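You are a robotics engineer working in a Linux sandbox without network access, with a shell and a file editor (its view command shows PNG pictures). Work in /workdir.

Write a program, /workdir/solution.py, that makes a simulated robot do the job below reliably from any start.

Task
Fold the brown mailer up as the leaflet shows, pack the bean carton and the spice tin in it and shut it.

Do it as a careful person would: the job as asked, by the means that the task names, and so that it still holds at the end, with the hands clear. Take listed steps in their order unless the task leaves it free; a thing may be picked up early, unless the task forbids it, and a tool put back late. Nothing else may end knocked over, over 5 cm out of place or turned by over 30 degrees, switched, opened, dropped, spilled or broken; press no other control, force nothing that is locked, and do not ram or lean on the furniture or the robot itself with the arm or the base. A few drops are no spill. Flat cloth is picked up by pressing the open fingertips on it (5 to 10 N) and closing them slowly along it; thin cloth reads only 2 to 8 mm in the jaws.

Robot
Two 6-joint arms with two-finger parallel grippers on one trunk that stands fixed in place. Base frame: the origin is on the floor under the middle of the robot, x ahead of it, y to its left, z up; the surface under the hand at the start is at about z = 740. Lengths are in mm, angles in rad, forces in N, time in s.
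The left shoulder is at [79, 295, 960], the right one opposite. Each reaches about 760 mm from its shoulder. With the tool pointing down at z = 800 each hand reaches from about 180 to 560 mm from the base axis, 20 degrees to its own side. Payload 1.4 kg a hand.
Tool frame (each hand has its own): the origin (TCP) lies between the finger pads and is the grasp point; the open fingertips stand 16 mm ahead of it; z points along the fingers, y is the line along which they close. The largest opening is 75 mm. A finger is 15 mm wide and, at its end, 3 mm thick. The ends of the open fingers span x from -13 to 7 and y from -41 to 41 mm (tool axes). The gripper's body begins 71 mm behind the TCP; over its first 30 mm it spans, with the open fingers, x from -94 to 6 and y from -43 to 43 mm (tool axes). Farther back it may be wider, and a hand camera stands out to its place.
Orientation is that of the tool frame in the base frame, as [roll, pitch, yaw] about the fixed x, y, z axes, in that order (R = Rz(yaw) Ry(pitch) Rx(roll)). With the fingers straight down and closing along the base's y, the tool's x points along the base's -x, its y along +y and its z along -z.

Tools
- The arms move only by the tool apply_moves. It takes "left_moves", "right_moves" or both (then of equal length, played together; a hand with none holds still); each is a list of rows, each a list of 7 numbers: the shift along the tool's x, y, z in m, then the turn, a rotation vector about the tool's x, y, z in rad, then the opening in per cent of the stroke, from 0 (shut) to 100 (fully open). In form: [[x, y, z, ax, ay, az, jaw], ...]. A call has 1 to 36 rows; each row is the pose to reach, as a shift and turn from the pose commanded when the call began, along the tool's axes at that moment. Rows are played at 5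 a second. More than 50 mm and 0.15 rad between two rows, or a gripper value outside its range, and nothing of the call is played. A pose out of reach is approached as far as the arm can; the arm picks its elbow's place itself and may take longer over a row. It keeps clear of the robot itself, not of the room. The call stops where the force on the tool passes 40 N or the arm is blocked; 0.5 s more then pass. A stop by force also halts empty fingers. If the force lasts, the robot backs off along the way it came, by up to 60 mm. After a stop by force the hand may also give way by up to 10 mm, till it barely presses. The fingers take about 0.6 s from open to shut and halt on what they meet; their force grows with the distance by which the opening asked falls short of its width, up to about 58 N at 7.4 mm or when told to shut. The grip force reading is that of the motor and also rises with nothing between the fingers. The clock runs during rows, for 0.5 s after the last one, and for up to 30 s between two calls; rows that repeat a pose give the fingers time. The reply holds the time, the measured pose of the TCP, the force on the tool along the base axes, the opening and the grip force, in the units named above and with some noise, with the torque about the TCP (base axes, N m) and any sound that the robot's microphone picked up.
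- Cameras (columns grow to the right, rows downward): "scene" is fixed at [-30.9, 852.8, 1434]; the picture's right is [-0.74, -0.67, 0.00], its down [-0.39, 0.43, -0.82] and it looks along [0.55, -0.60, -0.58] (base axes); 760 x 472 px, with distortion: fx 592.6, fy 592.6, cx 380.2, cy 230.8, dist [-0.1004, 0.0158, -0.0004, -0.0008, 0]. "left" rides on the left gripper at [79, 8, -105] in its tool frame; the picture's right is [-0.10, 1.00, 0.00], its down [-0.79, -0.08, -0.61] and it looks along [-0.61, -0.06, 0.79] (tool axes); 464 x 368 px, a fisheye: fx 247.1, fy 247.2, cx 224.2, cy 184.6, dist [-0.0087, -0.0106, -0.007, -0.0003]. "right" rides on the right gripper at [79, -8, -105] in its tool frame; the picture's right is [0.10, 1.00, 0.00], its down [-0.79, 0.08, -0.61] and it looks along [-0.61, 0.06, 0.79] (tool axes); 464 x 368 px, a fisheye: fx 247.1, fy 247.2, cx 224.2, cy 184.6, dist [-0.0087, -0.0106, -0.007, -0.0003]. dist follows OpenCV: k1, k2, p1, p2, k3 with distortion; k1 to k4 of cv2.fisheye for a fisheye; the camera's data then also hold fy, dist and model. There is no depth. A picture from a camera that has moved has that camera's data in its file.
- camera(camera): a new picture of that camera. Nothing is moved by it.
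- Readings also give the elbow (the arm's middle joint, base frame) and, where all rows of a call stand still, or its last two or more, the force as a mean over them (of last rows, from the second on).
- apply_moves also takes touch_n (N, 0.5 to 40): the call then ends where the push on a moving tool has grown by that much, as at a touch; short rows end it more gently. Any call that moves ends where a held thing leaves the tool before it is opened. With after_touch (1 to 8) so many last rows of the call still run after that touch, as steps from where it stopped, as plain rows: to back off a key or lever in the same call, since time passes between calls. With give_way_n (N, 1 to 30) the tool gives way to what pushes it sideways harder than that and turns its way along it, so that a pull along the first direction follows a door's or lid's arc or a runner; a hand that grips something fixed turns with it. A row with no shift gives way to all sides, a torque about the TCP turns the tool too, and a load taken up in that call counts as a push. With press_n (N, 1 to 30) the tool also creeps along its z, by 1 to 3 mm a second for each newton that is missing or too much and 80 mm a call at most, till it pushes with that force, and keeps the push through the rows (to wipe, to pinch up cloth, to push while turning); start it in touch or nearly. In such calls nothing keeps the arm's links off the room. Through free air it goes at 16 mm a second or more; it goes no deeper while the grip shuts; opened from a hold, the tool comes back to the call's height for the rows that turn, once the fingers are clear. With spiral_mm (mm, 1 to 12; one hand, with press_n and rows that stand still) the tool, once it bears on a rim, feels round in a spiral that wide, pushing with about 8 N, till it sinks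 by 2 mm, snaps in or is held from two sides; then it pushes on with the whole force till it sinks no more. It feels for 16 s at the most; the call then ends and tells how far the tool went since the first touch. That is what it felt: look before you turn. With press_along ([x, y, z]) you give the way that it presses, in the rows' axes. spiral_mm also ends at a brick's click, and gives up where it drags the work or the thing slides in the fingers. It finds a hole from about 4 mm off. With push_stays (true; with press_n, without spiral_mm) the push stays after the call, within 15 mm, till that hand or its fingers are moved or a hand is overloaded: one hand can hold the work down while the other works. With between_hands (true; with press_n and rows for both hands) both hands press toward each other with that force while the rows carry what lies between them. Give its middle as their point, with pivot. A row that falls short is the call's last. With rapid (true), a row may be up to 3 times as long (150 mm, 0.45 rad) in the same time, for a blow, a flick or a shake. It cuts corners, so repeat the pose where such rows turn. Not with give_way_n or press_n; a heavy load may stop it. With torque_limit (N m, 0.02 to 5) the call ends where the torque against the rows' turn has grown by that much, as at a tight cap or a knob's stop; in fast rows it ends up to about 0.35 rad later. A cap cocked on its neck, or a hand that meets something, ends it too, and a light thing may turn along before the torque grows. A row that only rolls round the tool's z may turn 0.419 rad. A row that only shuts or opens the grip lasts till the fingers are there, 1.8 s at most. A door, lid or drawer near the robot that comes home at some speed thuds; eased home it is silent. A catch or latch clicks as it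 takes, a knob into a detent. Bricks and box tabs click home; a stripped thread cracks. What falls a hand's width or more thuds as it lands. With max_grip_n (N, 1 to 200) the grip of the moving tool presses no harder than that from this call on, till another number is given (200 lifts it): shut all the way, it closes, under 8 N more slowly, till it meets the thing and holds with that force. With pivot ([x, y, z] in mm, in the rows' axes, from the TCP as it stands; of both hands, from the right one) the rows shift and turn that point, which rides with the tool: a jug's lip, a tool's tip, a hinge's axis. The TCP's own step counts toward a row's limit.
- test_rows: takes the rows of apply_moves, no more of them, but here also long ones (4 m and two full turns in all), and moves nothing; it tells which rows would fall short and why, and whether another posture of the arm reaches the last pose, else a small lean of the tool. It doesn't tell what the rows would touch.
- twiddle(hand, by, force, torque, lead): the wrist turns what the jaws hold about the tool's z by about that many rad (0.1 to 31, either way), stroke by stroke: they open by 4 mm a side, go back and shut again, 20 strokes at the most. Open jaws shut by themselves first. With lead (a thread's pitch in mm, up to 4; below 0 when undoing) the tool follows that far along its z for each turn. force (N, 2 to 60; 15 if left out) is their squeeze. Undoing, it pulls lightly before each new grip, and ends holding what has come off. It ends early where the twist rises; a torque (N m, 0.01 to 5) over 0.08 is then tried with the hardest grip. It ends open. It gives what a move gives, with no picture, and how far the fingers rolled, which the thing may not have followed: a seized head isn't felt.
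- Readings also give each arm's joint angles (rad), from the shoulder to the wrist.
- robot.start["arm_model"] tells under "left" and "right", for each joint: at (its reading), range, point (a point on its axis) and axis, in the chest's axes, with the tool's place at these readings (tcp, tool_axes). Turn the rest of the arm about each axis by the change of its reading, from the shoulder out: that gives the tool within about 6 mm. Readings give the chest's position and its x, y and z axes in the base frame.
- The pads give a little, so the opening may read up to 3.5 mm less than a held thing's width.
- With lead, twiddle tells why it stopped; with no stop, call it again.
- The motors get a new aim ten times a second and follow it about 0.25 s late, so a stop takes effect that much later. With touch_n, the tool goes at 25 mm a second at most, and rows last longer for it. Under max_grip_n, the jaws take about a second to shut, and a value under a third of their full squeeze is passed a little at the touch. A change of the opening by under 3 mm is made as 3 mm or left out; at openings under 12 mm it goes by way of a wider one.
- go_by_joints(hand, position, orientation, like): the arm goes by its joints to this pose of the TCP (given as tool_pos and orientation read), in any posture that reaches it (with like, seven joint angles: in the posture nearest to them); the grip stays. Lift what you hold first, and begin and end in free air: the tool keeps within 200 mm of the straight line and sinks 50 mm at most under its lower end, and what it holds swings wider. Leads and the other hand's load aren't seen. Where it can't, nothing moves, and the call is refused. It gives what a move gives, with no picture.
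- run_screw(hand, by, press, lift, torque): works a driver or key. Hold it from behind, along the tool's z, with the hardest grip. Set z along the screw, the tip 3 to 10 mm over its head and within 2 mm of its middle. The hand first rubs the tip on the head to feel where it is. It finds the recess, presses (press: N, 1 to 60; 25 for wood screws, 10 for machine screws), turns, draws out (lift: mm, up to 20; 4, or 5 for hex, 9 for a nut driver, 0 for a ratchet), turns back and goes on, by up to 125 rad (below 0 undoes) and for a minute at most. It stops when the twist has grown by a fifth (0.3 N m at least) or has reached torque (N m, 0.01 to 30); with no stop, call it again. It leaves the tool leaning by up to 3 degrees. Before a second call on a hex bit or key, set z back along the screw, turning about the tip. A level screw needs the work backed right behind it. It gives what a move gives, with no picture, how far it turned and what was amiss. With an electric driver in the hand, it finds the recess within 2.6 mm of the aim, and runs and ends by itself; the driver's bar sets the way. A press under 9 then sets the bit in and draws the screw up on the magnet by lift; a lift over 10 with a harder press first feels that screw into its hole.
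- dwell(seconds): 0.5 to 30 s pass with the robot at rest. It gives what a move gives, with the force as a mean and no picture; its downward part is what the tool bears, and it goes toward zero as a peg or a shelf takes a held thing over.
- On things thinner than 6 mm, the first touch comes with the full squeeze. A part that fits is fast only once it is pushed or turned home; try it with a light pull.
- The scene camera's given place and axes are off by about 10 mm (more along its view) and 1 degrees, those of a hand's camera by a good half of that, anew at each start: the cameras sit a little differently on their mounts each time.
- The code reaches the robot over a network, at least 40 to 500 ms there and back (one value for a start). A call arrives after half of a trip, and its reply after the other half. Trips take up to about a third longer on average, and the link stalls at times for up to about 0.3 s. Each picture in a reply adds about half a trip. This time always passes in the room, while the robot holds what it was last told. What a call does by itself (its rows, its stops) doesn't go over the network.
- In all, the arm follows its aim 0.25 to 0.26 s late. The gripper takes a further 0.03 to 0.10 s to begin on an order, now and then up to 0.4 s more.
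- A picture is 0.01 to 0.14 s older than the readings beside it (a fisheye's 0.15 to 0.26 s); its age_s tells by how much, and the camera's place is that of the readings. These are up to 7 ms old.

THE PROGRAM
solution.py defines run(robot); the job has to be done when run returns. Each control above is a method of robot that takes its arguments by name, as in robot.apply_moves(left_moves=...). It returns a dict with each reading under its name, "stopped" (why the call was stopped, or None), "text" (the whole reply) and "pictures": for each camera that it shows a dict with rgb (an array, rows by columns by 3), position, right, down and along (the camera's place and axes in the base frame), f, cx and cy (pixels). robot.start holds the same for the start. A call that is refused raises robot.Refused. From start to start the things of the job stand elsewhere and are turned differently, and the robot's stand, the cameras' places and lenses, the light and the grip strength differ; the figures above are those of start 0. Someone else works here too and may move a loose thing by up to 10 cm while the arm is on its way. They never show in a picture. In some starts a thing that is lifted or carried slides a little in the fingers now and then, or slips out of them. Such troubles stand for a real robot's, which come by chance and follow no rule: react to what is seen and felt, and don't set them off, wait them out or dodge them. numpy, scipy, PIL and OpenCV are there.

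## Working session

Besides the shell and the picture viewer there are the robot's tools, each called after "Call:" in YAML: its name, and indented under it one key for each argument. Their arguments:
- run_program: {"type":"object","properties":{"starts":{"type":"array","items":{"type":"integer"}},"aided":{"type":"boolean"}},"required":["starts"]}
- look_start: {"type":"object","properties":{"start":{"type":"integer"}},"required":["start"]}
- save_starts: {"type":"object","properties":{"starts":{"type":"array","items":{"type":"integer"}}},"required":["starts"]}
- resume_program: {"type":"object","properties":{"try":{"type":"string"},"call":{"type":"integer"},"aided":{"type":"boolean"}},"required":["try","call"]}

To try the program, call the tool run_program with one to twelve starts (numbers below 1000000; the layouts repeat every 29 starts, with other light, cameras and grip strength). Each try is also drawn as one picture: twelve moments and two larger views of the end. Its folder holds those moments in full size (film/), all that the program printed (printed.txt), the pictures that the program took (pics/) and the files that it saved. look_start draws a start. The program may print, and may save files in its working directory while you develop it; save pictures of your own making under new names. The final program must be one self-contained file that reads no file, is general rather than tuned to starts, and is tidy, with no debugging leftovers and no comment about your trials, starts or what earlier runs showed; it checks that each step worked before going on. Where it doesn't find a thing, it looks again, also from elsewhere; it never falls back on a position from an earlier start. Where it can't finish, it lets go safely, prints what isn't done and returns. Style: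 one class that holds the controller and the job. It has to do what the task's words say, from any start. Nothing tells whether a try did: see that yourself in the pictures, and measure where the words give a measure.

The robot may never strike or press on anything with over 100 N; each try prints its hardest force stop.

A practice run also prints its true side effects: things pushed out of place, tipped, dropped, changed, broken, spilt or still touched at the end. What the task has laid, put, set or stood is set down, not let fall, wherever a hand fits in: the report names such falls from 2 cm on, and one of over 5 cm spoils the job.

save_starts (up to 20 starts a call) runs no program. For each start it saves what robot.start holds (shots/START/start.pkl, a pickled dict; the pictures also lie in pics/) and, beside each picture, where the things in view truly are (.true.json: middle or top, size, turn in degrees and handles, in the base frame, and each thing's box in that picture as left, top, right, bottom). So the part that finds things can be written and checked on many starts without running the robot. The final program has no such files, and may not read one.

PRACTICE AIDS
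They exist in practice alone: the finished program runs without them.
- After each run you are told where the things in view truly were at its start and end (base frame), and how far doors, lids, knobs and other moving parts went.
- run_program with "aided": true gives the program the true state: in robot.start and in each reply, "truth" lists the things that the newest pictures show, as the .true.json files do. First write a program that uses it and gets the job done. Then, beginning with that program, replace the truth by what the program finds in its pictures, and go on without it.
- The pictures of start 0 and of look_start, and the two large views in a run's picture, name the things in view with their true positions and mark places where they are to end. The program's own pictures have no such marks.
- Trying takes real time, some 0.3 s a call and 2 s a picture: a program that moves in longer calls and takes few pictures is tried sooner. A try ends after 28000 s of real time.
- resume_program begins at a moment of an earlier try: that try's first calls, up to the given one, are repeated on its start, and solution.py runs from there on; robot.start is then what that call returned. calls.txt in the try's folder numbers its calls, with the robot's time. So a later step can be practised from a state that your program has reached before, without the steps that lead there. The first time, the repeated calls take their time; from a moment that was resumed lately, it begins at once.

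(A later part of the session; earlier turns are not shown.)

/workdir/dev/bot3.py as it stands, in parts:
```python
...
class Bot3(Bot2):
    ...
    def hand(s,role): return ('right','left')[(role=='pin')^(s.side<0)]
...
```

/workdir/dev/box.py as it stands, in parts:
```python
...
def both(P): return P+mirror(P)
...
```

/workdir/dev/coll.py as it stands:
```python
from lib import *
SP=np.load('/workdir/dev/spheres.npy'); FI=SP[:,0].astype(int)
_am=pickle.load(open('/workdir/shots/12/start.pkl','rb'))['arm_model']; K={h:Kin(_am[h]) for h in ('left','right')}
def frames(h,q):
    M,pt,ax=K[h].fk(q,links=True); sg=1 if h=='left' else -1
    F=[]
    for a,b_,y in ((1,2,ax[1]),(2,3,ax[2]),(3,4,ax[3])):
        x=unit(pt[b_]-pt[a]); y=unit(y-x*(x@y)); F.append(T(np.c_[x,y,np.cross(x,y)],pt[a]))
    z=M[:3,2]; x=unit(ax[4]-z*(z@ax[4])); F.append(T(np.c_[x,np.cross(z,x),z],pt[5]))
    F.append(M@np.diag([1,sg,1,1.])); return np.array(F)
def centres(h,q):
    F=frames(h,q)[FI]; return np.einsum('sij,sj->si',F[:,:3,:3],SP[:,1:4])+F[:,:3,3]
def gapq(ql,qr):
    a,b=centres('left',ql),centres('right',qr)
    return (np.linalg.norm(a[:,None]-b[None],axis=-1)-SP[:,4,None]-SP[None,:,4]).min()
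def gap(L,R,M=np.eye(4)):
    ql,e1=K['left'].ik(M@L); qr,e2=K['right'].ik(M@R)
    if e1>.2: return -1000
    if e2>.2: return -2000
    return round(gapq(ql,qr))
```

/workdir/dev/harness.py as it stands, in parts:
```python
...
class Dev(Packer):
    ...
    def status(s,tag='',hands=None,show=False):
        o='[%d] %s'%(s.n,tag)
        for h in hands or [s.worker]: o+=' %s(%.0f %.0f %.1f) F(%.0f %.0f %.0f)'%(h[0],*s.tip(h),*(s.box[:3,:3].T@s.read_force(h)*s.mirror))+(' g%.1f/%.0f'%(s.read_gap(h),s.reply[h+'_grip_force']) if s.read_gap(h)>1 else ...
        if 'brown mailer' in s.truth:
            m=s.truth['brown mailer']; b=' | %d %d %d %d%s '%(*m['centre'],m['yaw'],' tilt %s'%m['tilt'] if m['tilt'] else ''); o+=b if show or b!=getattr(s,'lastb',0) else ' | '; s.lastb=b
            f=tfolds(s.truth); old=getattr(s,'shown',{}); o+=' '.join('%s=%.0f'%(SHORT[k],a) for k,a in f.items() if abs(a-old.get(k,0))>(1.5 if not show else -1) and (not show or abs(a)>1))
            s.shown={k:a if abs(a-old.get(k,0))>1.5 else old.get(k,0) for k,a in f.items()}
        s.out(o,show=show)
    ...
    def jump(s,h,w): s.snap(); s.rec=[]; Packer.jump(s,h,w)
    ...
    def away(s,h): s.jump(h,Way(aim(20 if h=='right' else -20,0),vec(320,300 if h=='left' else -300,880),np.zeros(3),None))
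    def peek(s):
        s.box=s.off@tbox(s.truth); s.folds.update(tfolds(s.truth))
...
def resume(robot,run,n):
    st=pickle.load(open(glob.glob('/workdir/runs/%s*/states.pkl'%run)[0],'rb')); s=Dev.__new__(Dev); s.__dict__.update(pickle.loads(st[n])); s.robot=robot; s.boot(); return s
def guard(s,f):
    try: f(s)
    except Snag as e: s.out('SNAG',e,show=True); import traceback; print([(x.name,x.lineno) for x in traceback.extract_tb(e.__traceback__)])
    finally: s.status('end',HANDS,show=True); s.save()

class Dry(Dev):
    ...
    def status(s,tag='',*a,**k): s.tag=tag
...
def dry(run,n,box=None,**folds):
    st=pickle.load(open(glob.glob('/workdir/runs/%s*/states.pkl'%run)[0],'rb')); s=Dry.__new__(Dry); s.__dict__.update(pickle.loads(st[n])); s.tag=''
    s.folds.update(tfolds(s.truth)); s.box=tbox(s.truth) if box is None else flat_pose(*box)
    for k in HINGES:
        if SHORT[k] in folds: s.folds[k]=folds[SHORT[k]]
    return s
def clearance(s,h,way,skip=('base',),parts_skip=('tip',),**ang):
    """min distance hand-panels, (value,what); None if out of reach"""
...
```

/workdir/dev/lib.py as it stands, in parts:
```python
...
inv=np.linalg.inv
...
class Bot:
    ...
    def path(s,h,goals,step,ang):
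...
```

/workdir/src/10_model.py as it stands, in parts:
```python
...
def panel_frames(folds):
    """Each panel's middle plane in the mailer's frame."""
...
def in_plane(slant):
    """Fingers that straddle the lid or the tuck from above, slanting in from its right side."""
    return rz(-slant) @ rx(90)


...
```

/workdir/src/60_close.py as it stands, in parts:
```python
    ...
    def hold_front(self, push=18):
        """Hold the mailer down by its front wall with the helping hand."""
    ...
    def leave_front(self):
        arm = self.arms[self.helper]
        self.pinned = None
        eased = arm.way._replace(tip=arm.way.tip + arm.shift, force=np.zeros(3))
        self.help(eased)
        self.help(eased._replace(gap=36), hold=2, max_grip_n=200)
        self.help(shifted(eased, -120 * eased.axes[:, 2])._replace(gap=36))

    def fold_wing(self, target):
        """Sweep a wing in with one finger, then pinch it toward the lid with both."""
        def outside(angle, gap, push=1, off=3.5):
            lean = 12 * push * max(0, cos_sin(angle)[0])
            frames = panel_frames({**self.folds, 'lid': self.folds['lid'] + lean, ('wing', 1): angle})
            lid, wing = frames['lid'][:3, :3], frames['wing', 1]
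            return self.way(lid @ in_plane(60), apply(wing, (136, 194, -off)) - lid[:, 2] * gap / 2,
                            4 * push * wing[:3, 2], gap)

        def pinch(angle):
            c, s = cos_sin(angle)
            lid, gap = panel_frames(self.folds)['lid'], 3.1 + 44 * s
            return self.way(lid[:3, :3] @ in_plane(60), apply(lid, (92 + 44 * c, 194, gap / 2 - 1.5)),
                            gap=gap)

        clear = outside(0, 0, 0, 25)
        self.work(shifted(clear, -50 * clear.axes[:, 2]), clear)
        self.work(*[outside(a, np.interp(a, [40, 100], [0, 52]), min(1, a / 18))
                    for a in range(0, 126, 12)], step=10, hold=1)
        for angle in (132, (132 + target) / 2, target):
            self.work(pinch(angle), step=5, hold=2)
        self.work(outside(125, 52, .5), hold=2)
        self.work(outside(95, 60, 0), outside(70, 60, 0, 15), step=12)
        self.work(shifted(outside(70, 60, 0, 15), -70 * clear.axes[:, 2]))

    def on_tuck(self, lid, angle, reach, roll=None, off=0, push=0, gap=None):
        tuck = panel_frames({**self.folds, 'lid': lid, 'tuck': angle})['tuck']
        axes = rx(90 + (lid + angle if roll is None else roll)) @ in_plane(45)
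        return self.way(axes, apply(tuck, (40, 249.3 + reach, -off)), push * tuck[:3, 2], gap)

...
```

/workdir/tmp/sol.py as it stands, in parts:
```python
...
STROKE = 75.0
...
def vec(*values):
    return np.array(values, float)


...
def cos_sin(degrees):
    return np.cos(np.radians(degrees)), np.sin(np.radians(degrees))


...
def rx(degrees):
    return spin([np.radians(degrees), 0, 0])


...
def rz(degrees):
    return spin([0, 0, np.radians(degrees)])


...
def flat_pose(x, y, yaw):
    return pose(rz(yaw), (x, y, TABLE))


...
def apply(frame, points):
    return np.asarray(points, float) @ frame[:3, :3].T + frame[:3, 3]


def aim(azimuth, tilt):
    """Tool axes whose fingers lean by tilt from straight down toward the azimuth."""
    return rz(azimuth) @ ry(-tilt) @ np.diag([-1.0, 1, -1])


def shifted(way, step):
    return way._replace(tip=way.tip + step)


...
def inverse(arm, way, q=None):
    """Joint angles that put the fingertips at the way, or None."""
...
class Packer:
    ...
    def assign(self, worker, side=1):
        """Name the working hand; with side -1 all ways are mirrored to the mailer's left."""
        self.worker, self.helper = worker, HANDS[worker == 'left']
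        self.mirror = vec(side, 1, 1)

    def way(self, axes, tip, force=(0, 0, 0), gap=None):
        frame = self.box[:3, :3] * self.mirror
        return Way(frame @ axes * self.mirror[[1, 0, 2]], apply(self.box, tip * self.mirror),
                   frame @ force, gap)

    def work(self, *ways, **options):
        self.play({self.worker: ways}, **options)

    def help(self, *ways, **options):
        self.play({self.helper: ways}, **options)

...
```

View /workdir/tmp/a.png

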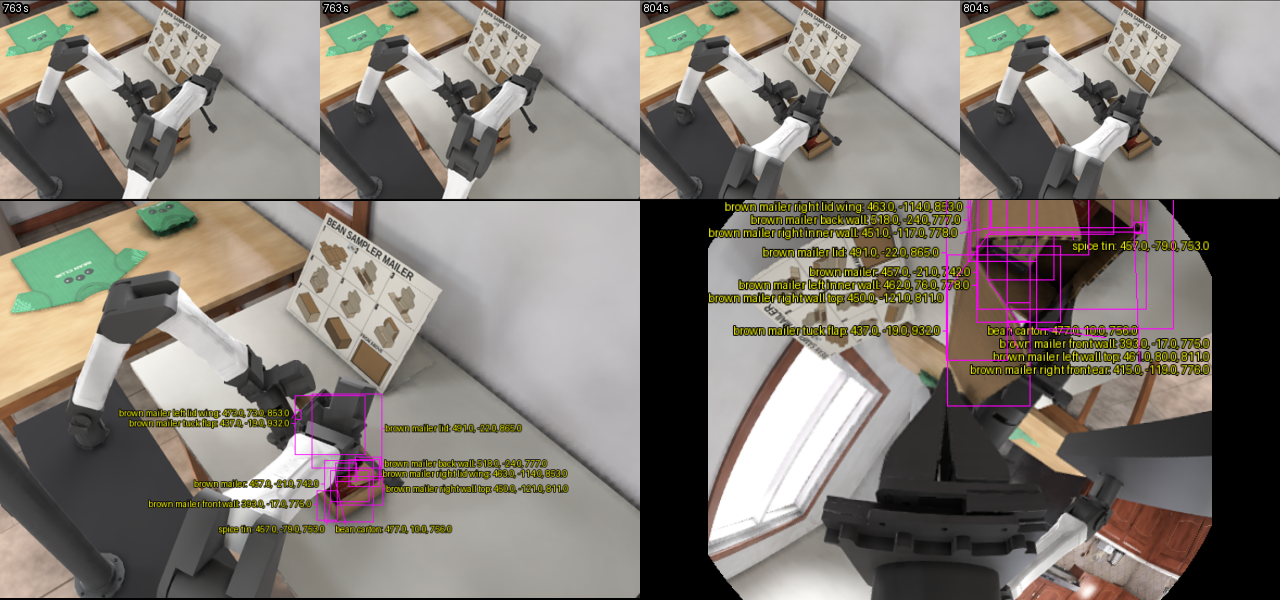

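```bash
cd /workdir/tmp; cat > k7.py <<'EOF'
import sys; sys.path.insert(0,'/workdir/dev')
from harness import *
import coll, itertools
s=dry('095',402); s.assign('right')
def tw(lid,tau,r,roll,slant,flip,xg,gap=6):
    F=panel_frames({**s.folds,'lid':lid,'tuck':tau})['tuck']
    return s.way(rx(90+(lid+tau if roll is None else roll))@in_plane(slant)@rz(flip),apply(F,(xg,249.3+r,0)),gap=gap)
SW=[(5,0),(0,40),(-5,75),(10,40),(20,55),(22,75),(12,100),(-5,140)]
for box in [(430,0,-55),(420,-30,-50),(410,-30,-40),(430,20,-45)]:
    s.box=flat_pose(*box); H={}; print(box)
    for tl,x,z in ((42,-32,40),(50,-50,48),(35,-55,45)):
        w=s.way(aim(0,tl),(x,-61.6,z),gap=3); o=[clearance(s,'left',w,skip=('base','front'),lid=l,tuck=t) for l,t in SW]
        print('  helper',tl,x,z,min(c[0] for c in o),o[0][1] if o[0][1] is None else np.degrees(o[0][1])); 
        if o[0][1] is not None: H[tl]=o[0][1]
    for slant,flip,psi in itertools.product((0,20,35),(0,180),(85,100)):
        o=[];gaps={k:999 for k in H}
        for lid,tau,r,roll in ((5,0,28,None),(0,45,28,None),(-5,psi+5,28,None),(5,140,45,70)):
            (v,w),q=clearance(s,'right',tw(lid,tau,r,roll,slant,flip,30),skip=('base','tuck'),lid=lid,tuck=tau); o.append((v,w,tau))
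            if q is None: break
            for k in H: gaps[k]=min(gaps[k],round(coll.gapq(H[k],q)))
        if min(o)[0]>-10: print('    ',slant,flip,psi,min(o),gaps)
EOF
python3 k7.py
```

```text
(430, 0, -55)
  helper 42 -32 40 (-9, 'mot-tuck') [ 43.  26. 128. -15.  82.  -9.]
  helper 50 -50 48 (-1, 'body-tuck') [ 42.  22. 140. -31.  80.  -8.]
  helper 35 -55 45 (-7, 'mot-tuck') [ 43.  24. 125.  -3.  83. -10.]
(420, -30, -50)
  helper 42 -32 40 (-9, 'mot-tuck') [ 50.  29. 123. -14.  90.  -0.]
  helper 50 -50 48 (-1, 'body-tuck') [ 50.  24. 136. -30.  90.  -0.]
  helper 35 -55 45 (-7, 'mot-tuck') [ 50.  27. 120.  -2.  90.  -0.]
(410, -30, -40)
  helper 42 -32 40 (-9, 'mot-tuck') [ 54.  30. 121. -12.  99.  10.]
  helper 50 -50 48 (-1, 'body-tuck') [ 56.  26. 133. -28. 102.  10.]
  helper 35 -55 45 (-7, 'mot-tuck') [ 54.  28. 118.  -0.  98.  11.]
(430, 20, -45)
  helper 42 -32 40 (-9, 'mot-tuck') [ 45.  25. 129. -16.  90.  -0.]
  helper 50 -50 48 (-1, 'body-tuck') [ 45.  21. 142. -33.  90.  -0.]
  helper 35 -55 45 (-7, 'mot-tuck') [ 45.  23. 127.  -4.  90.  -0.]
```

```bash
cd /workdir/tmp; cat > k8.py <<'EOF'
import sys; sys.path.insert(0,'/workdir/dev')
from harness import *
import coll, itertools
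s=dry('095',402); s.assign('right'); arm=s.arms['right']
def tw(lid,tau,r,roll,slant,flip,xg,gap=6):
    F=panel_frames({**s.folds,'lid':lid,'tuck':tau})['tuck']
    return s.way(rx(90+(lid+tau if roll is None else roll))@in_plane(slant)@rz(flip),apply(F,(xg,249.3+r,0)),gap=gap)
def marg(w,q0=None):
    q=inverse(arm,w,q0)
    if q is None: return -99,None,'un'
    m=np.degrees(np.abs(arm.limits.T-q).min(0)); t=(coll.centres('right',q)[7:,0]-coll.SP[7:,4]).min()-170
    return min(m.min(),t),q,('J%d'%(m.argmin()+1) if m.min()<t else 'trunk')
out=[]
for x,y,yaw in itertools.product((410,440,470),(-120,-60,0,60),(-110,-90,-70,-50,-30)):
    s.box=flat_pose(x,y,yaw)
    for slant,flip in itertools.product((-20,0,20,40),(0,180)):
        best=0;q=None
        for psi in range(10,131,10):
            m,q,w=marg(tw(min(15,psi),max(0,psi-15),28,None,slant,flip,20),q)
            if m<8: break
            best=psi
        out.append((best,x,y,yaw,slant,flip,w))
out.sort(reverse=True)
for o in out[:25]: print(o)
print([o for o in out if o[3]==-90 and o[2]==0][:6])
EOF
time python3 k8.py
```

```text
(90, 470, 60, -110, 40, 0, 'un')
(90, 470, 0, -70, 40, 180, 'un')
(90, 470, 0, -110, 20, 0, 'un')
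(80, 470, 60, -90, 40, 0, 'J4')
(80, 470, 0, -30, -20, 0, 'J4')
(80, 470, 0, -90, 40, 180, 'J4')
(80, 470, 0, -90, 40, 0, 'un')
(80, 470, 0, -90, 20, 0, 'J4')
(80, 470, 0, -110, 40, 0, 'J4')
(80, 470, -60, -30, -20, 180, 'J4')
(80, 470, -60, -50, -20, 0, 'un')
(80, 470, -60, -70, 20, 180, 'un')
(80, 470, -60, -90, 40, 180, 'un')
(80, 470, -60, -90, 40, 0, 'un')
(80, 470, -60, -90, 20, 180, 'un')
(80, 470, -60, -90, 20, 0, 'un')
(80, 470, -60, -110, 20, 0, 'J4')
(80, 470, -120, -30, -20, 180, 'un')
(80, 470, -120, -50, 0, 0, 'un')
(80, 470, -120, -50, -20, 180, 'un')
(80, 470, -120, -50, -20, 0, 'un')
(80, 470, -120, -70, 20, 180, 'un')
(80, 470, -120, -70, 20, 0, 'un')
(80, 470, -120, -70, 0, 180, 'un')
(80, 470, -120, -70, 0, 0, 'un')
[(80, 470, 0, -90, 40, 180, 'J4'), (80, 470, 0, -90, 40, 0, 'un'), (80, 470, 0, -90, 20, 0, 'J4'), (60, 440, 0, -90, 40, 0, 'trunk'), (60, 440, 0, -90, 20, 0, 'trunk'), (40, 410, 0, -90, 40, 0, 'trunk')]
real	0m10.670s
user	0m10.729s
sys	0m0.083s
```

```bash
cd /workdir; python3 - <<'EOF'
p='src/60_close.py'; s=open(p).read()
a=s.index("    def on_tuck")
s=s[:a]+'''    def tuck_frame(self, lid, angle):
        return panel_frames({**self.folds, 'lid': lid, 'tuck': angle})['tuck']

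    def bend_tuck(self, roll=62):
        """Give the upright tuck a first bend by turning it between the fingers."""
        def forked(lid, angle, gap=7):
            tuck = self.tuck_frame(lid, angle)
            return self.way(tuck[:3, :3] @ in_plane(40), apply(tuck, (25, 268, 0)), gap=gap)

        lid, tuck = self.folds['lid'], self.folds['tuck']
        start = forked(lid, tuck, 55)
        self.work(shifted(start, -75 * start.axes[:, 2]), start, hold=1)
        self.work(forked(lid, tuck), hold=3)
        self.work(forked(lid + 8, tuck + 18), step=6)
        self.work(forked(lid + 8, roll - lid - 8), step=6, hold=1)
        self.work(forked(lid, .4 * (roll - lid)), step=6)
        self.work(forked(lid, .4 * (roll - lid), STROKE), hold=2)

    def crease_tuck(self, target):
        """Push the tuck's edge down toward the lid's hinge with the palm of the open hand."""
        def palming(lid, angle, off=0, push=1):
            axes = rx(90 + np.interp(angle, [20, 80, 125], [22, 28, 50])) @ in_plane(25)
            edge = apply(self.tuck_frame(lid, angle), (50, 310.5, 0))
            force = push * np.interp(angle, [40, 90], [10, 6]) * vec(0, .4, -.9)
            return self.way(axes, edge + axes @ (0, -28, 87 - off), force, STROKE)

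        lid, rest = self.folds['lid'], self.folds['tuck']
        self.work(palming(lid, rest, 15, 0), step=10)
        for angle in np.linspace(rest, target, 8):
            lean = np.interp(angle, [rest, rest + 20, 105, 130], [0, 11, 11, 6])
            self.work(palming(lid + lean, angle, 0, np.interp(angle, [rest, rest + 20], [0, 1])), step=4, hold=1)
        self.work(palming(lid, 90, 0, .3), palming(lid, 60, 20, 0), palming(lid, 50, 100, 0), step=10)
'''
open(p,'w').write(s)
EOF
cat > tmp/d.py <<'EOF'
import sys; sys.path.insert(0,'/workdir/dev')
from harness import *
s=dry('095',402); s.assign('right'); s.pinned=None; s.away('left')
s.work(s.way(rx(98)@in_plane(45),(170,45,270))); s.bend_tuck(); s.folds['tuck']=20
s.crease_tuck(125)
for a in (20,60,90,110,125):
    axes = rx(90 + np.interp(a, [20, 80, 125], [22, 28, 50])) @ in_plane(25); edge=apply(s.tuck_frame(14,a),(50,310.5,0))
    w=s.way(axes,edge+axes@(0,-28,87),gap=75); print(a,edge,apply(inv(s.box),w.tip),clearance(s,'right',w,skip=('base','tuck'),lid=14,tuck=a)[0],axes[:,1].round(2).tolist())
EOF
cd tmp; python3 d.py
```

```text
crease_tuck:747      ! r body-tuck -1@[ 13 80 181.]
crease_tuck:747      ! r body-tuck 0@[ 13 43 163.]
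crease_tuck:747      ! r body-tuck 2@[ 13 28 132.]
20 [ 50.  -1. 236.] [ 13.  54. 174.] (19, 'fing-lid') [0.0, -0.93, -0.37]
60 [ 50. -26. 203.] [ 13.  34. 144.] (19, 'fing-lid') [0.0, -0.9, -0.44]
90 [ 50. -26. 171.] [ 13.  40. 120.] (6, 'fing-lid') [0.0, -0.84, -0.54]
110 [ 50. -18. 151.] [ 13.  56. 112.] (4, 'fing-lid') [0.0, -0.74, -0.68]
125 [ 50.  -7. 139.] [ 13.  71. 110.] (1, 'body-lid') [0.0, -0.64, -0.77]
```

```bash
cd /workdir; cat > solution.py <<'EOF'
import sys; sys.path.insert(0,'/workdir/dev')
from harness import *
def job(s):
    s.leave_front(); s.help(s.way(aim(0,42),(-230,-70,150))); s.peek()
    s.work(s.way(rx(98)@in_plane(45),(160,45,270))); s.bend_tuck(); s.status('bent',show=True); s.peek()
    s.crease_tuck(120); s.status('creased',show=True)
def run(robot): guard(resume(robot,'095',402),job)
EOF
```

```text
(no output)
```

Call:
resume_program:
  try: "095_start12"
  call: 402
  aided: true

```text
start 12: the program ran to its end; ended at 809 s after 21 calls; force stops 0; side effects: none; picture: runs/096_start12/film.png
truly, at the start (base frame, mm): brown mailer middle [376.0, -12.0, 741.0], turned -94.0 degrees; bean carton middle [499.0, 350.0, 751.0], turned -21.0 degrees; brown mailer inside top [380.0, -13.0, 743.0], turned -94.0 degrees; spice tin middle [559.0, -252.0, 749.0], turned -167.0 degrees; brown mailer right inner wall middle [361.0, -223.0, 741.0], turned to 0.0 degrees (shut 90.0, open 0.0); brown mailer right wall top middle [364.0, -187.0, 741.0], turned to 0.0 degrees (shut 90.0, open 0.0); brown mailer right outer wall middle [367.0, -149.0, 741.0], turned to 0.0 degrees (shut 90.0, open 0.0); brown mailer right front ear middle [273.0, -133.0, 741.0], turned to -0.0 degrees (shut 90.0, open 0.0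); brown mailer left inner wall middle [391.0, 199.0, 741.0], turned to 0.0 degrees (shut 90.0, open 0.0); brown mailer right back ear middle [461.0, -146.0, 741.0], turned to 0.0 degrees (shut 90.0, open 0.0); brown mailer left wall top middle [388.0, 162.0, 741.0], turned to 0.0 degrees (shut 90.0, open 0.0); brown mailer left front ear middle [291.0, 122.0, 741.0], turned to -0.0 degrees (shut 90.0, open 0.0)
truly, at the end (base frame, mm): brown mailer middle [570.0, 8.0, 741.0], turned -75.0 degrees; bean carton middle [575.0, 46.0, 754.0], turned -76.0 degrees; brown mailer inside top [574.0, 9.0, 743.0], turned -75.0 degrees; spice tin middle [582.0, -48.0, 752.0], turned -166.0 degrees; brown mailer tuck flap middle [544.0, 1.0, 931.0], turned to 1.4 degrees (shut 90.0, open 0.0); brown mailer right lid wing middle [599.0, -80.0, 844.0], turned to 87.8 degrees (shut 90.0, open 0.0); brown mailer lid middle [595.0, 15.0, 858.0], turned to 34.8 degrees (shut 90.0, open 0.0); brown mailer right wall top middle [597.0, -88.0, 810.0], turned to 82.3 degrees (shut 90.0, open 0.0); brown mailer front wall middle [511.0, -8.0, 775.0], turned to 89.6 degrees (shut 90.0, open 0.0); brown mailer left lid wing middle [550.0, 99.0, 844.0], turned to 87.2 degrees (shut 90.0, open 0.0); brown mailer left wall top middle [544.0, 105.0, 810.0], turned to 84.2 degrees (shut 90.0, open 0.0); brown mailer right front ear middle [564.0, -97.0, 774.0], turned to 89.6 degrees (shut 90.0, open 0.0); brown mailer right inner wall middle [596.0, -85.0, 777.0], turned to 97.1 degrees (shut 90.0, open 0.0); brown mailer left outer wall middle [543.0, 108.0, 776.0], turned to 89.6 degrees (shut 90.0, open 0.0); brown mailer right outer wall middle [598.0, -91.0, 776.0], turned to 89.6 degrees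 (shut 90.0, open 0.0); brown mailer left inner wall middle [545.0, 101.0, 777.0], turned to 95.2 degrees (shut 90.0, open 0.0)
truly, parts that move: brown mailer right inner wall turns from 90 (shut) to 0 (open) degrees: 0 at the start, 0 to 98.6 on the way, 97.1 at the end; brown mailer right wall top turns from 90 (shut) to 0 (open) degrees: 0 at the start, 0 to 82.3 on the way, 82.3 at the end; brown mailer right outer wall turns from 90 (shut) to 0 (open) degrees: 0 at the start, 0 to 89.7 on the way, 89.6 at the end; brown mailer right front ear turns from 90 (shut) to 0 (open) degrees: -0 at the start, -0 to 89.6 on the way, 89.6 at the end; brown mailer left inner wall turns from 90 (shut) to 0 (open) degrees: 0 at the start, 0 to 95.2 on the way, 95.2 at the end; brown mailer right back ear turns from 90 (shut) to 0 (open) degrees: 0 at the start, 0 to 0 on the way, 0 at the end; brown mailer left wall top turns from 90 (shut) to 0 (open) degrees: 0 at the start, 0 to 84.2 on the way, 84.2 at the end; brown mailer left front ear turns from 90 (shut) to 0 (open) degrees: -0 at the start, -0 to -0 on the way, -0 at the end
  [412] ['stopped in row 6 (right hand): the held thing left the tool; the commanded pose is now the measured one']
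[413] bent r(24 38 203.4) F(1 -3 -1) g74.5/0 | 499 -8 741 -90 innerR=97 topR=82 outerR=90 fearR=90 innerL=95 bearR=90 topL=84 fearL=90 outerL=90 front=90 bearL=90 back=90 wingL=86 lid=17 tuck=2 wingR=88
[423] creased r(54 -13 227.9) F(0 -1 -3) g74.5/0 | 570 8 741 -75 innerR=97 topR=82 outerR=90 fearR=90 innerL=95 bearR=90 topL=84 fearL=90 outerL=90 front=90 bearL=90 back=91 wingL=87 lid=35 tuck=1 wingR=88
[423] end l(-224 -125 148.8) F(1 0 -1) g36.5/0 r(54 -13 227.9) F(0 -1 -3) g74.5/0 | 570 8 741 -75 innerR=97 topR=82 outerR=90 fearR=90 innerL=95 bearR=90 topL=84 fearL=90 outerL=90 front=90 bearL=90 back=91 wingL=87 lid=35 tuck=1 wingR=88
```

```bash
cd /workdir; cat runs/096_start12/trace.txt | cut -c1-150
```

```text
[403] leave_front:688 l(-30 -64 39.0) F(-1 1 -3) g2.7/33 | 
[404] leave_front:689 l(-30 -64 39.0) F(0 1 -2) g36.5/0 | 448 -13 741 -90 
[405] leave_front:690 l(-111 -66 126.5) F(-1 -1 -1) g36.5/0 | 
[406] job:4 l(-229 -73 148.8) F(1 -1 -1) g36.5/0 | 
[407] job:5 r(161 43 271.7) F(1 -0 -1) g60.0/0 | 
[408] bend_tuck:728 r(26 48 204.2) F(1 -0 0) g54.0/0 | 
[409] bend_tuck:729 r(26 49 201.9) F(0 0 1) g6.5/0 | 
[410] bend_tuck:730 r(30 18 194.6) F(0 2 1) g6.8/1 | lid=21 tuck=3
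[411] bend_tuck:731 r(28 12 180.8) F(1 -1 1) g7.2/4 | 482 -6 747 -82 tilt 5 lid=34 tuck=12
  [412] ['stopped in row 6 (right hand): the held thing left the tool; the commanded pose is now the measured one']
[412] bend_tuck:732 r(24 40 204.6) F(0 -0 0) g6.5/0 | 499 -8 741 -90 lid=27 tuck=2
[413] bend_tuck:733 r(24 38 203.4) F(1 -3 -1) g74.5/0 | lid=17
[413] bent r(24 38 203.4) F(1 -3 -1) g74.5/0 | 499 -8 741 -90 innerR=97 topR=82 outerR=90 fearR=90 innerL=95 bearR=90 topL=84 fearL=90 outerL=90 front
[414] crease_tuck:744 r(20 58 191.6) F(3 -4 -1) g74.5/0 | 
[415] crease_tuck:747 r(14 61 177.9) F(3 -4 -2) g74.5/0 | 
     ! r body-tuck 1@[ 14 57 179.]
[416] crease_tuck:747 r(22 16 147.0) F(-3 2 2) g74.5/0 | 508 -9 741 -87 wingL=87 lid=36
[417] crease_tuck:747 r(25 1 129.5) F(0 -1 1) g74.5/0 | 512 -9 741 -85 lid=44
[418] crease_tuck:747 r(27 -3 115.2) F(-0 0 1) g74.5/0 | 520 -7 741 -83 lid=50
[419] crease_tuck:747 r(25 -2 98.5) F(1 -2 3) g74.5/0 | 531 -3 741 -81 lid=56
     ! r body-tuck -1@[ 12 -23 116.]
[420] crease_tuck:747 r(22 9 87.3) F(1 -2 4) g74.5/0 | 543 0 741 -79 back=91 lid=63
[421] crease_tuck:747 r(23 21 78.4) F(-1 -2 3) g74.5/0 | 554 2 741 -77 lid=68
[422] crease_tuck:747 r(23 44 79.1) F(1 -2 3) g74.5/0 | 572 9 741 -73 
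[423] crease_tuck:748 r(54 -13 227.9) F(0 -1 -3) g74.5/0 | 570 8 741 -75 lid=35
[423] creased r(54 -13 227.9) F(0 -1 -3) g74.5/0 | 570 8 741 -75 innerR=97 topR=82 outerR=90 fearR=90 innerL=95 bearR=90 topL=84 fearL=90 outerL=90 fr
[423] end l(-224 -125 148.8) F(1 0 -1) g36.5/0 r(54 -13 227.9) F(0 -1 -3) g74.5/0 | 570 8 741 -75 innerR=97 topR=82 outerR=90 fearR=90 innerL=95 bearR
```

```bash
cd /workdir; python3 - <<'EOF'
p='src/60_close.py'; s=open(p).read()
a=s.index("    def fold_wing")
s=s[:a]+'''    def outside(self, flap, angle, gap, push=1, off=3.5):
        """A way with the front finger's tip at the outer face of a wing or of the tuck."""
        lean = flap.lean * push * max(0, cos_sin(angle)[0])
        frames = panel_frames({**self.folds, 'lid': self.folds['lid'] + lean, flap.name: angle})
        lid, frame = frames['lid'][:3, :3], frames[flap.name]
        return self.way(lid @ in_plane(flap.slant), apply(frame, (*flap.spot, -off)) - lid[:, 2] * gap / 2,
                        flap.push * push * frame[:3, 2], gap)

    def pinching(self, flap, angle):
        """A way with one fingertip on the flap, and the other one behind the lid."""
        frames = panel_frames({**self.folds, flap.name: angle})
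        x, y, height = apply(inv(frames['lid']) @ frames[flap.name], (*flap.spot, 0))
        return self.way(frames['lid'][:3, :3] @ in_plane(flap.slant),
                        apply(frames['lid'], (x, y, height / 2)), gap=height + 3)

    def fold_flap(self, flap, target):
        """Sweep a flap of the lid in with one finger, then pinch it toward the lid with both."""
        clear = self.outside(flap, 0, 0, 0, 25)
        self.work(shifted(clear, -50 * clear.axes[:, 2]), clear)
        for first in (0,36,72,108):
            self.work(*[self.outside(flap, a, np.interp(a, [30, 80], [0, 62]), min(1, a / 18))
                    for a in range(0, 126, 12) if first<=a<first+36], step=10, hold=1)
        for angle in np.linspace(130, target, 3):
            self.work(self.pinching(flap, angle), step=5, hold=2)

    def leave_flap(self, flap):
        clear = self.outside(flap, 60, 62, 0, 12)
        self.work(self.outside(flap, 125, 56, .5), hold=2, max_grip_n=200)
        self.work(self.outside(flap, 95, 62, 0), clear, step=12)
        self.work(shifted(clear, -70 * clear.axes[:, 2]))

    def clamp_lid(self):
        """Hold the lid fast in the pinch on its wing."""
        self.work(self.pinching(WING, 176)._replace(gap=0), step=5, hold=4, max_grip_n=50)
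'''
open(p,'w').write(s)
open('src/10_model.py','a').write('''
Flap = namedtuple('Flap', 'name spot slant push lean')
WING = Flap(('wing', 1), (136, 187), 70, 4, 12)
TUCK = Flap('tuck', (30, 296), 45, 6.5, 6)
''')
EOF
cat > tmp/job.py <<'EOF'
def job(s):
    s.peek(); s.assign('right'); s.jump(s.worker,s.way(rx(98)@in_plane(60),(230,75,185))); s.hold_front(); s.peek()
    s.fold_flap(WING,170); s.leave_flap(WING); s.status('wing',show=True)
    s.work(s.way(rx(98)@in_plane(60),(250,40,190))); s.leave_front(); s.help(s.way(aim(0,42),(-220,-70,150)))
    s.peek(); s.assign('left',-1); s.jump(s.worker,s.way(rx(98)@in_plane(60),(230,75,185))); s.hold_front(); s.peek()
    s.fold_flap(WING,160); s.clamp_lid(); s.leave_front(); s.help(s.way(aim(0,42),(-220,-70,150))); s.peek()
    s.assign('right'); s.pinned=.1; s.work(s.way(rx(98)@in_plane(55),(220,70,220)))
    s.fold_flap(TUCK,142); s.leave_flap(TUCK); s.pinned=None
    s.assign('left',-1); s.leave_flap(WING); s.status('done',show=True)
EOF
cat > tmp/d.py <<'EOF'
import sys; sys.path.insert(0,'/workdir/dev')
from harness import *
exec(open('job.py').read())
s=dry('094',371); s.peek=lambda:None; job(s)
s.folds['wing',-1]=176; s.assign('left',-1); w=s.pinching(WING,176)
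for t in (0,90,120,142): print(t,clearance(s,'left',w,skip=('base','lid','wingL'),tuck=t)[0])
EOF
cd tmp; python3 d.py
```

```text
fold_flap:714      ! r J4 lim 8@[214 77 172.] r J6 lim 10@[199 80 159.]
fold_flap:716      ! r body-wingR 3@[ 73 49 126.]
fold_flap:719      ! r body-wingR -1@[ 67 44 126.]
leave_flap:723      ! r body-wingR 2@[ 70 48 126.]
leave_flap:725      ! r J6 lim 7@[190 55 150.]
job:4      ! r J6 lim 2@[250 40 190.]
fold_flap:716      ! l body-wingL 3@[-73 49 126.]
fold_flap:719      ! l body-wingL -1@[-67 44 126.]
clamp_lid:729      ! l body-wingL 0@[-48 57 127.]
job:7      ! r J4 lim 6@[220 70 220.]
fold_flap:716      ! r body-tuck 2@[ 30 44 168.]
fold_flap:719      ! r body-tuck -1@[ 30 40 161.]
fold_flap:719      ! r body-tuck -0@[ 30 40 154.]
fold_flap:719      ! r mot-tuck 1@[ 30 42 151.]
leave_flap:723      ! r body-tuck 1@[ 30 43 164.]
leave_flap:724      ! r body-tuck 3@[ 30 40 175.]
leave_flap:723      ! l body-wingL 1@[-70 48 126.]
0 (0, 'fing-tuck')
90 (-1, 'fing-tuck')
120 (-1, 'fing-tuck')
142 (-1, 'fing-tuck')
```

```bash
cd /workdir; ls; wc -l src/* dev/*.py tmp/job.py; cat src/00_head.py src/10_model.py
```

```text
dev
pics
runs
shots
sol.py
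solution.py
src
start0
tmp
  144 src/00_head.py
   96 src/10_model.py
  216 src/30_motion.py
  182 src/50_job.py
   87 src/60_close.py
   63 dev/bot2.py
   49 dev/bot3.py
   65 dev/box.py
   56 dev/cal.py
   20 dev/coll.py
  141 dev/harness.py
  161 dev/lib.py
   15 dev/mont.py
  239 dev/ops.py
   38 dev/vis.py
    9 tmp/job.py
 1581 total
"""Folds a roll-end mailer up from its flat blank, packs a carton and a tin in it and shuts it.

Lengths are in mm, forces in N, angles in degrees (joint angles in rad). The mailer's own frame
lies on the table under the middle of its floor, y toward the lid and x toward its right side.
"""
import re
from collections import namedtuple
from types import SimpleNamespace

import cv2
import numpy as np
from numpy.linalg import inv, norm
from scipy.ndimage import map_coordinates
from scipy.optimize import least_squares
from scipy.spatial.transform import Rotation

HANDS = ('left', 'right')
TABLE = 740.0
UP = np.array([0.0, 0.0, 1.0])
TIP = np.array([5.0, 0.0, 16.0])                    # the fingertips' middle in the tool frame
STROKE = 75.0
JOINTS = [0, 1, 3, 4, 5, 6]                         # the readings that belong to real joints
STIFFNESS = np.array([300, 330, 330, 16, 16, 9.0])  # N m per rad
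FRICTION = np.radians([.07, .3, .17, .8, .8, .7])   # how far a joint trails its command
SAG = np.radians([0, 0, 0, .45, 0, -.15])
WRIST = np.array([[88, 0, -122, 18], [-45, 0, -235, 48], [-112, 0, -175, 33], [-44, 0, -80, 50]])
TRUNK = 178                                         # the balls of WRIST stay ahead of this x

Way = namedtuple('Way', 'axes tip force gap')


class Snag(Exception):
    """A step has not worked."""


def vec(*values):
    return np.array(values, float)


def unit(v):
    return np.asarray(v, float) / norm(v)


def cos_sin(degrees):
    return np.cos(np.radians(degrees)), np.sin(np.radians(degrees))


def wrap(degrees):
    return (degrees + 180) % 360 - 180


def spin(vector):
    return cv2.Rodrigues(np.asarray(vector, float))[0]


def unspin(axes):
    return Rotation.from_matrix(axes).as_rotvec()


def rx(degrees):
    return spin([np.radians(degrees), 0, 0])


def ry(degrees):
    return spin([0, np.radians(degrees), 0])


def rz(degrees):
    return spin([0, 0, np.radians(degrees)])


def pose(axes=np.eye(3), origin=(0, 0, 0)):
    matrix = np.eye(4)
    matrix[:3, :3], matrix[:3, 3] = axes, origin
    return matrix


def flat_pose(x, y, yaw):
    return pose(rz(yaw), (x, y, TABLE))


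def yaw_of(frame):
    return np.degrees(np.arctan2(frame[1, 0], frame[0, 0]))


def twist(six):
    return pose(spin(six[3:]), six[:3])


def untwist(frame):
    return np.r_[frame[:3, 3], unspin(frame[:3, :3])]


def hinged(point, axis, degrees):
    axes = spin(np.radians(degrees) * np.asarray(axis, float))
    return pose(axes, point - axes @ point)


def apply(frame, points):
    return np.asarray(points, float) @ frame[:3, :3].T + frame[:3, 3]


def aim(azimuth, tilt):
    """Tool axes whose fingers lean by tilt from straight down toward the azimuth."""
    return rz(azimuth) @ ry(-tilt) @ np.diag([-1.0, 1, -1])


def shifted(way, step):
    return way._replace(tip=way.tip + step)


def blend(a, b, share):
    """The way that lies this share of the way from a to b."""
    return Way(a.axes @ spin(share * unspin(a.axes.T @ b.axes)),
               *(u + share * (v - u) for u, v in zip(a[1:], b[1:])))


def forward(arm, q):
    """The tool's pose at these joint angles, and its Jacobian."""
    frame, axes, points = np.eye(4), [], []
    for axis, point, angle in zip(arm.axes, arm.points, q - arm.zero):
        axes.append(frame[:3, :3] @ axis)
        points.append(apply(frame, point))
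        frame = frame @ hinged(point, axis, np.degrees(angle))
    frame = frame @ arm.tool
    return frame, np.r_[np.cross(axes, frame[:3, 3] - points).T, np.transpose(axes)]


def inverse(arm, way, q=None):
    """Joint angles that put the fingertips at the way, or None."""
    origin = way.tip - way.axes @ TIP
    if q is None:
        bearing = np.arctan2(*(origin - arm.points[0])[1::-1])
        q = vec(bearing * arm.axes[0, 2], .7, 1.4, 1, 1.57, 0)
    weight = vec(1, 1, 1, 200, 200, 200)
    for _ in range(60):
        frame, jacobian = forward(arm, q)
        error = weight * np.r_[origin - frame[:3, 3], unspin(way.axes @ frame[:3, :3].T)]
        if norm(error) < .05:
            return q
        jacobian = jacobian * weight[:, None]
        step = np.linalg.solve(jacobian.T @ jacobian + 25 * np.eye(6), jacobian.T @ error)
        q = np.clip(q + step * min(1, .4 / np.abs(step).max()), *arm.limits.T)
    return None
def orthonormal(matrix):
    left, _, right = np.linalg.svd(matrix)
    return left @ right


def camera_pose(picture):
    axes = np.c_[picture['right'], picture['down'], picture['along']]
    return pose(orthonormal(axes), picture['position'])


def mirrored(outline):
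    return [(-x, y) for x, y in outline[::-1]]


def make_panels():
    """Each panel's parent, a point and the axis of its hinge, and its outline in the blank."""
    middle = {
        'floor': (None, 0, [(103.3, -61.6), (103.3, 61.6)]),
        'front': ('floor', -61.6, [(10, -129), (100, -129), (100, -61.6)]),
        'back': ('floor', 61.7, [(100, 61.7), (100, 129.6)]),
        'lid': ('back', 129.6, [(92, 129.6), (92, 249.3)]),
        'tuck': ('lid', 249.3, [(86, 249.3), (86, 292), (81, 304), (69, 310.5)])}
    sides = {
        'front ear': ('front', 100, [(100, -128), (131, -125), (155.5, -112), (155.5, -67),
                                     (100, -66)]),
        'back ear': ('back', 100, [(100, 66), (155.5, 67), (155.5, 112), (131, 125), (100, 128)]),
        'wing': ('lid', 92, [(92, 133), (110, 140.5), (122, 150), (133, 162), (143, 175),
                             (149, 185), (149, 222), (92, 243)]),
        'outer': ('floor', 103.3, [(103.3, -62), (171.3, -62), (171.3, 62), (103.3, 62)]),
        'ridge': ('outer', 171.3, [(171.3, -58.5), (178, -58.5), (178, 58.5), (171.3, 58.5)]),
        'inner': ('ridge', 178, [(178, -58.5), (242, -55.7), (242, -45), (245, -42), (245, -23),
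                                 (242, -20), (242, 20), (245, 23), (245, 42), (242, 45),
                                 (242, 55.7), (178, 58.5)])}
    panels = {name: (parent, vec(0, y, 0), vec(np.sign(y), 0, 0), np.array(half + mirrored(half)))
              for name, (parent, y, half) in middle.items()}
    for name, (parent, x, outline) in sides.items():
        for side in (1, -1):
            panels[name, side] = ((parent, side) if parent in sides else parent,
                                  vec(side * x, 0, 0), vec(0, -side, 0),
                                  np.array(outline if side > 0 else mirrored(outline)))
    return panels


PANELS = make_panels()
HINGES = list(PANELS)[1:]
WALLS = {-1: 'front', 1: 'back'}
NOTCHES = {'front ear': ((163, -68), (173, -79)), 'back ear': ((163, 68), (173, 79)),
           'wing': ((122, 137), (140, 143)), 'tuck': ((94, 250), (106, 258))}


def panel_frames(folds):
    """Each panel's middle plane in the mailer's frame."""
    frames = {'floor': pose(origin=1.5 * UP)}
    for name in HINGES:
        parent, point, axis, _ = PANELS[name]
        frames[name] = frames[parent] @ hinged(point, axis, folds[name])
    return frames


def between(start, goal):
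    """Poses on the table that lead from the start to the goal in small steps."""
    turn = wrap(yaw_of(goal) - yaw_of(start))
    count = 1 + int(max(norm(goal[:3, 3] - start[:3, 3]), 3.5 * abs(turn)) / 14)
    return [pose(rz(turn * share) @ start[:3, :3], (start + share * (goal - start))[:3, 3])
            for share in np.linspace(0, 1, count + 1)]


def notch_track(notch, frames):
    """Where a fingertip goes that enters a notch and rides in it through the frames."""
    name, side = notch
    inside, outside = (vec(side * x, y, 0) for x, y in NOTCHES[name])
    return np.array([apply(frames[0], outside), *[apply(frame, inside) for frame in frames]])


def across(lean, tilt=10):
    """Fingers that close along the mailer's y, leaning to its front by lean and to its left."""
    return rx(-lean) @ aim(180, tilt)


def along(lean, tilt):
    """Fingers that close along the mailer's x, leaning to its left by lean and to its back."""
    return ry(lean) @ aim(90, tilt)


def in_plane(slant):
    """Fingers that straddle the lid or the tuck from above, slanting in from its right side."""
    return rz(-slant) @ rx(90)


Item = namedtuple('Item', 'name size hand tilt berth lean squeeze')
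ITEMS = (Item('spice tin', (76, 50, 18), 'right', 35, (57, 4, 90), -9, 16),
         Item('bean carton', (110, 55, 23), 'left', 22, (-29, 17, 0), 17, 11))

Flap = namedtuple('Flap', 'name spot slant push lean')
WING = Flap(('wing', 1), (136, 187), 70, 4, 12)
TUCK = Flap('tuck', (30, 296), 45, 6.5, 6)
```

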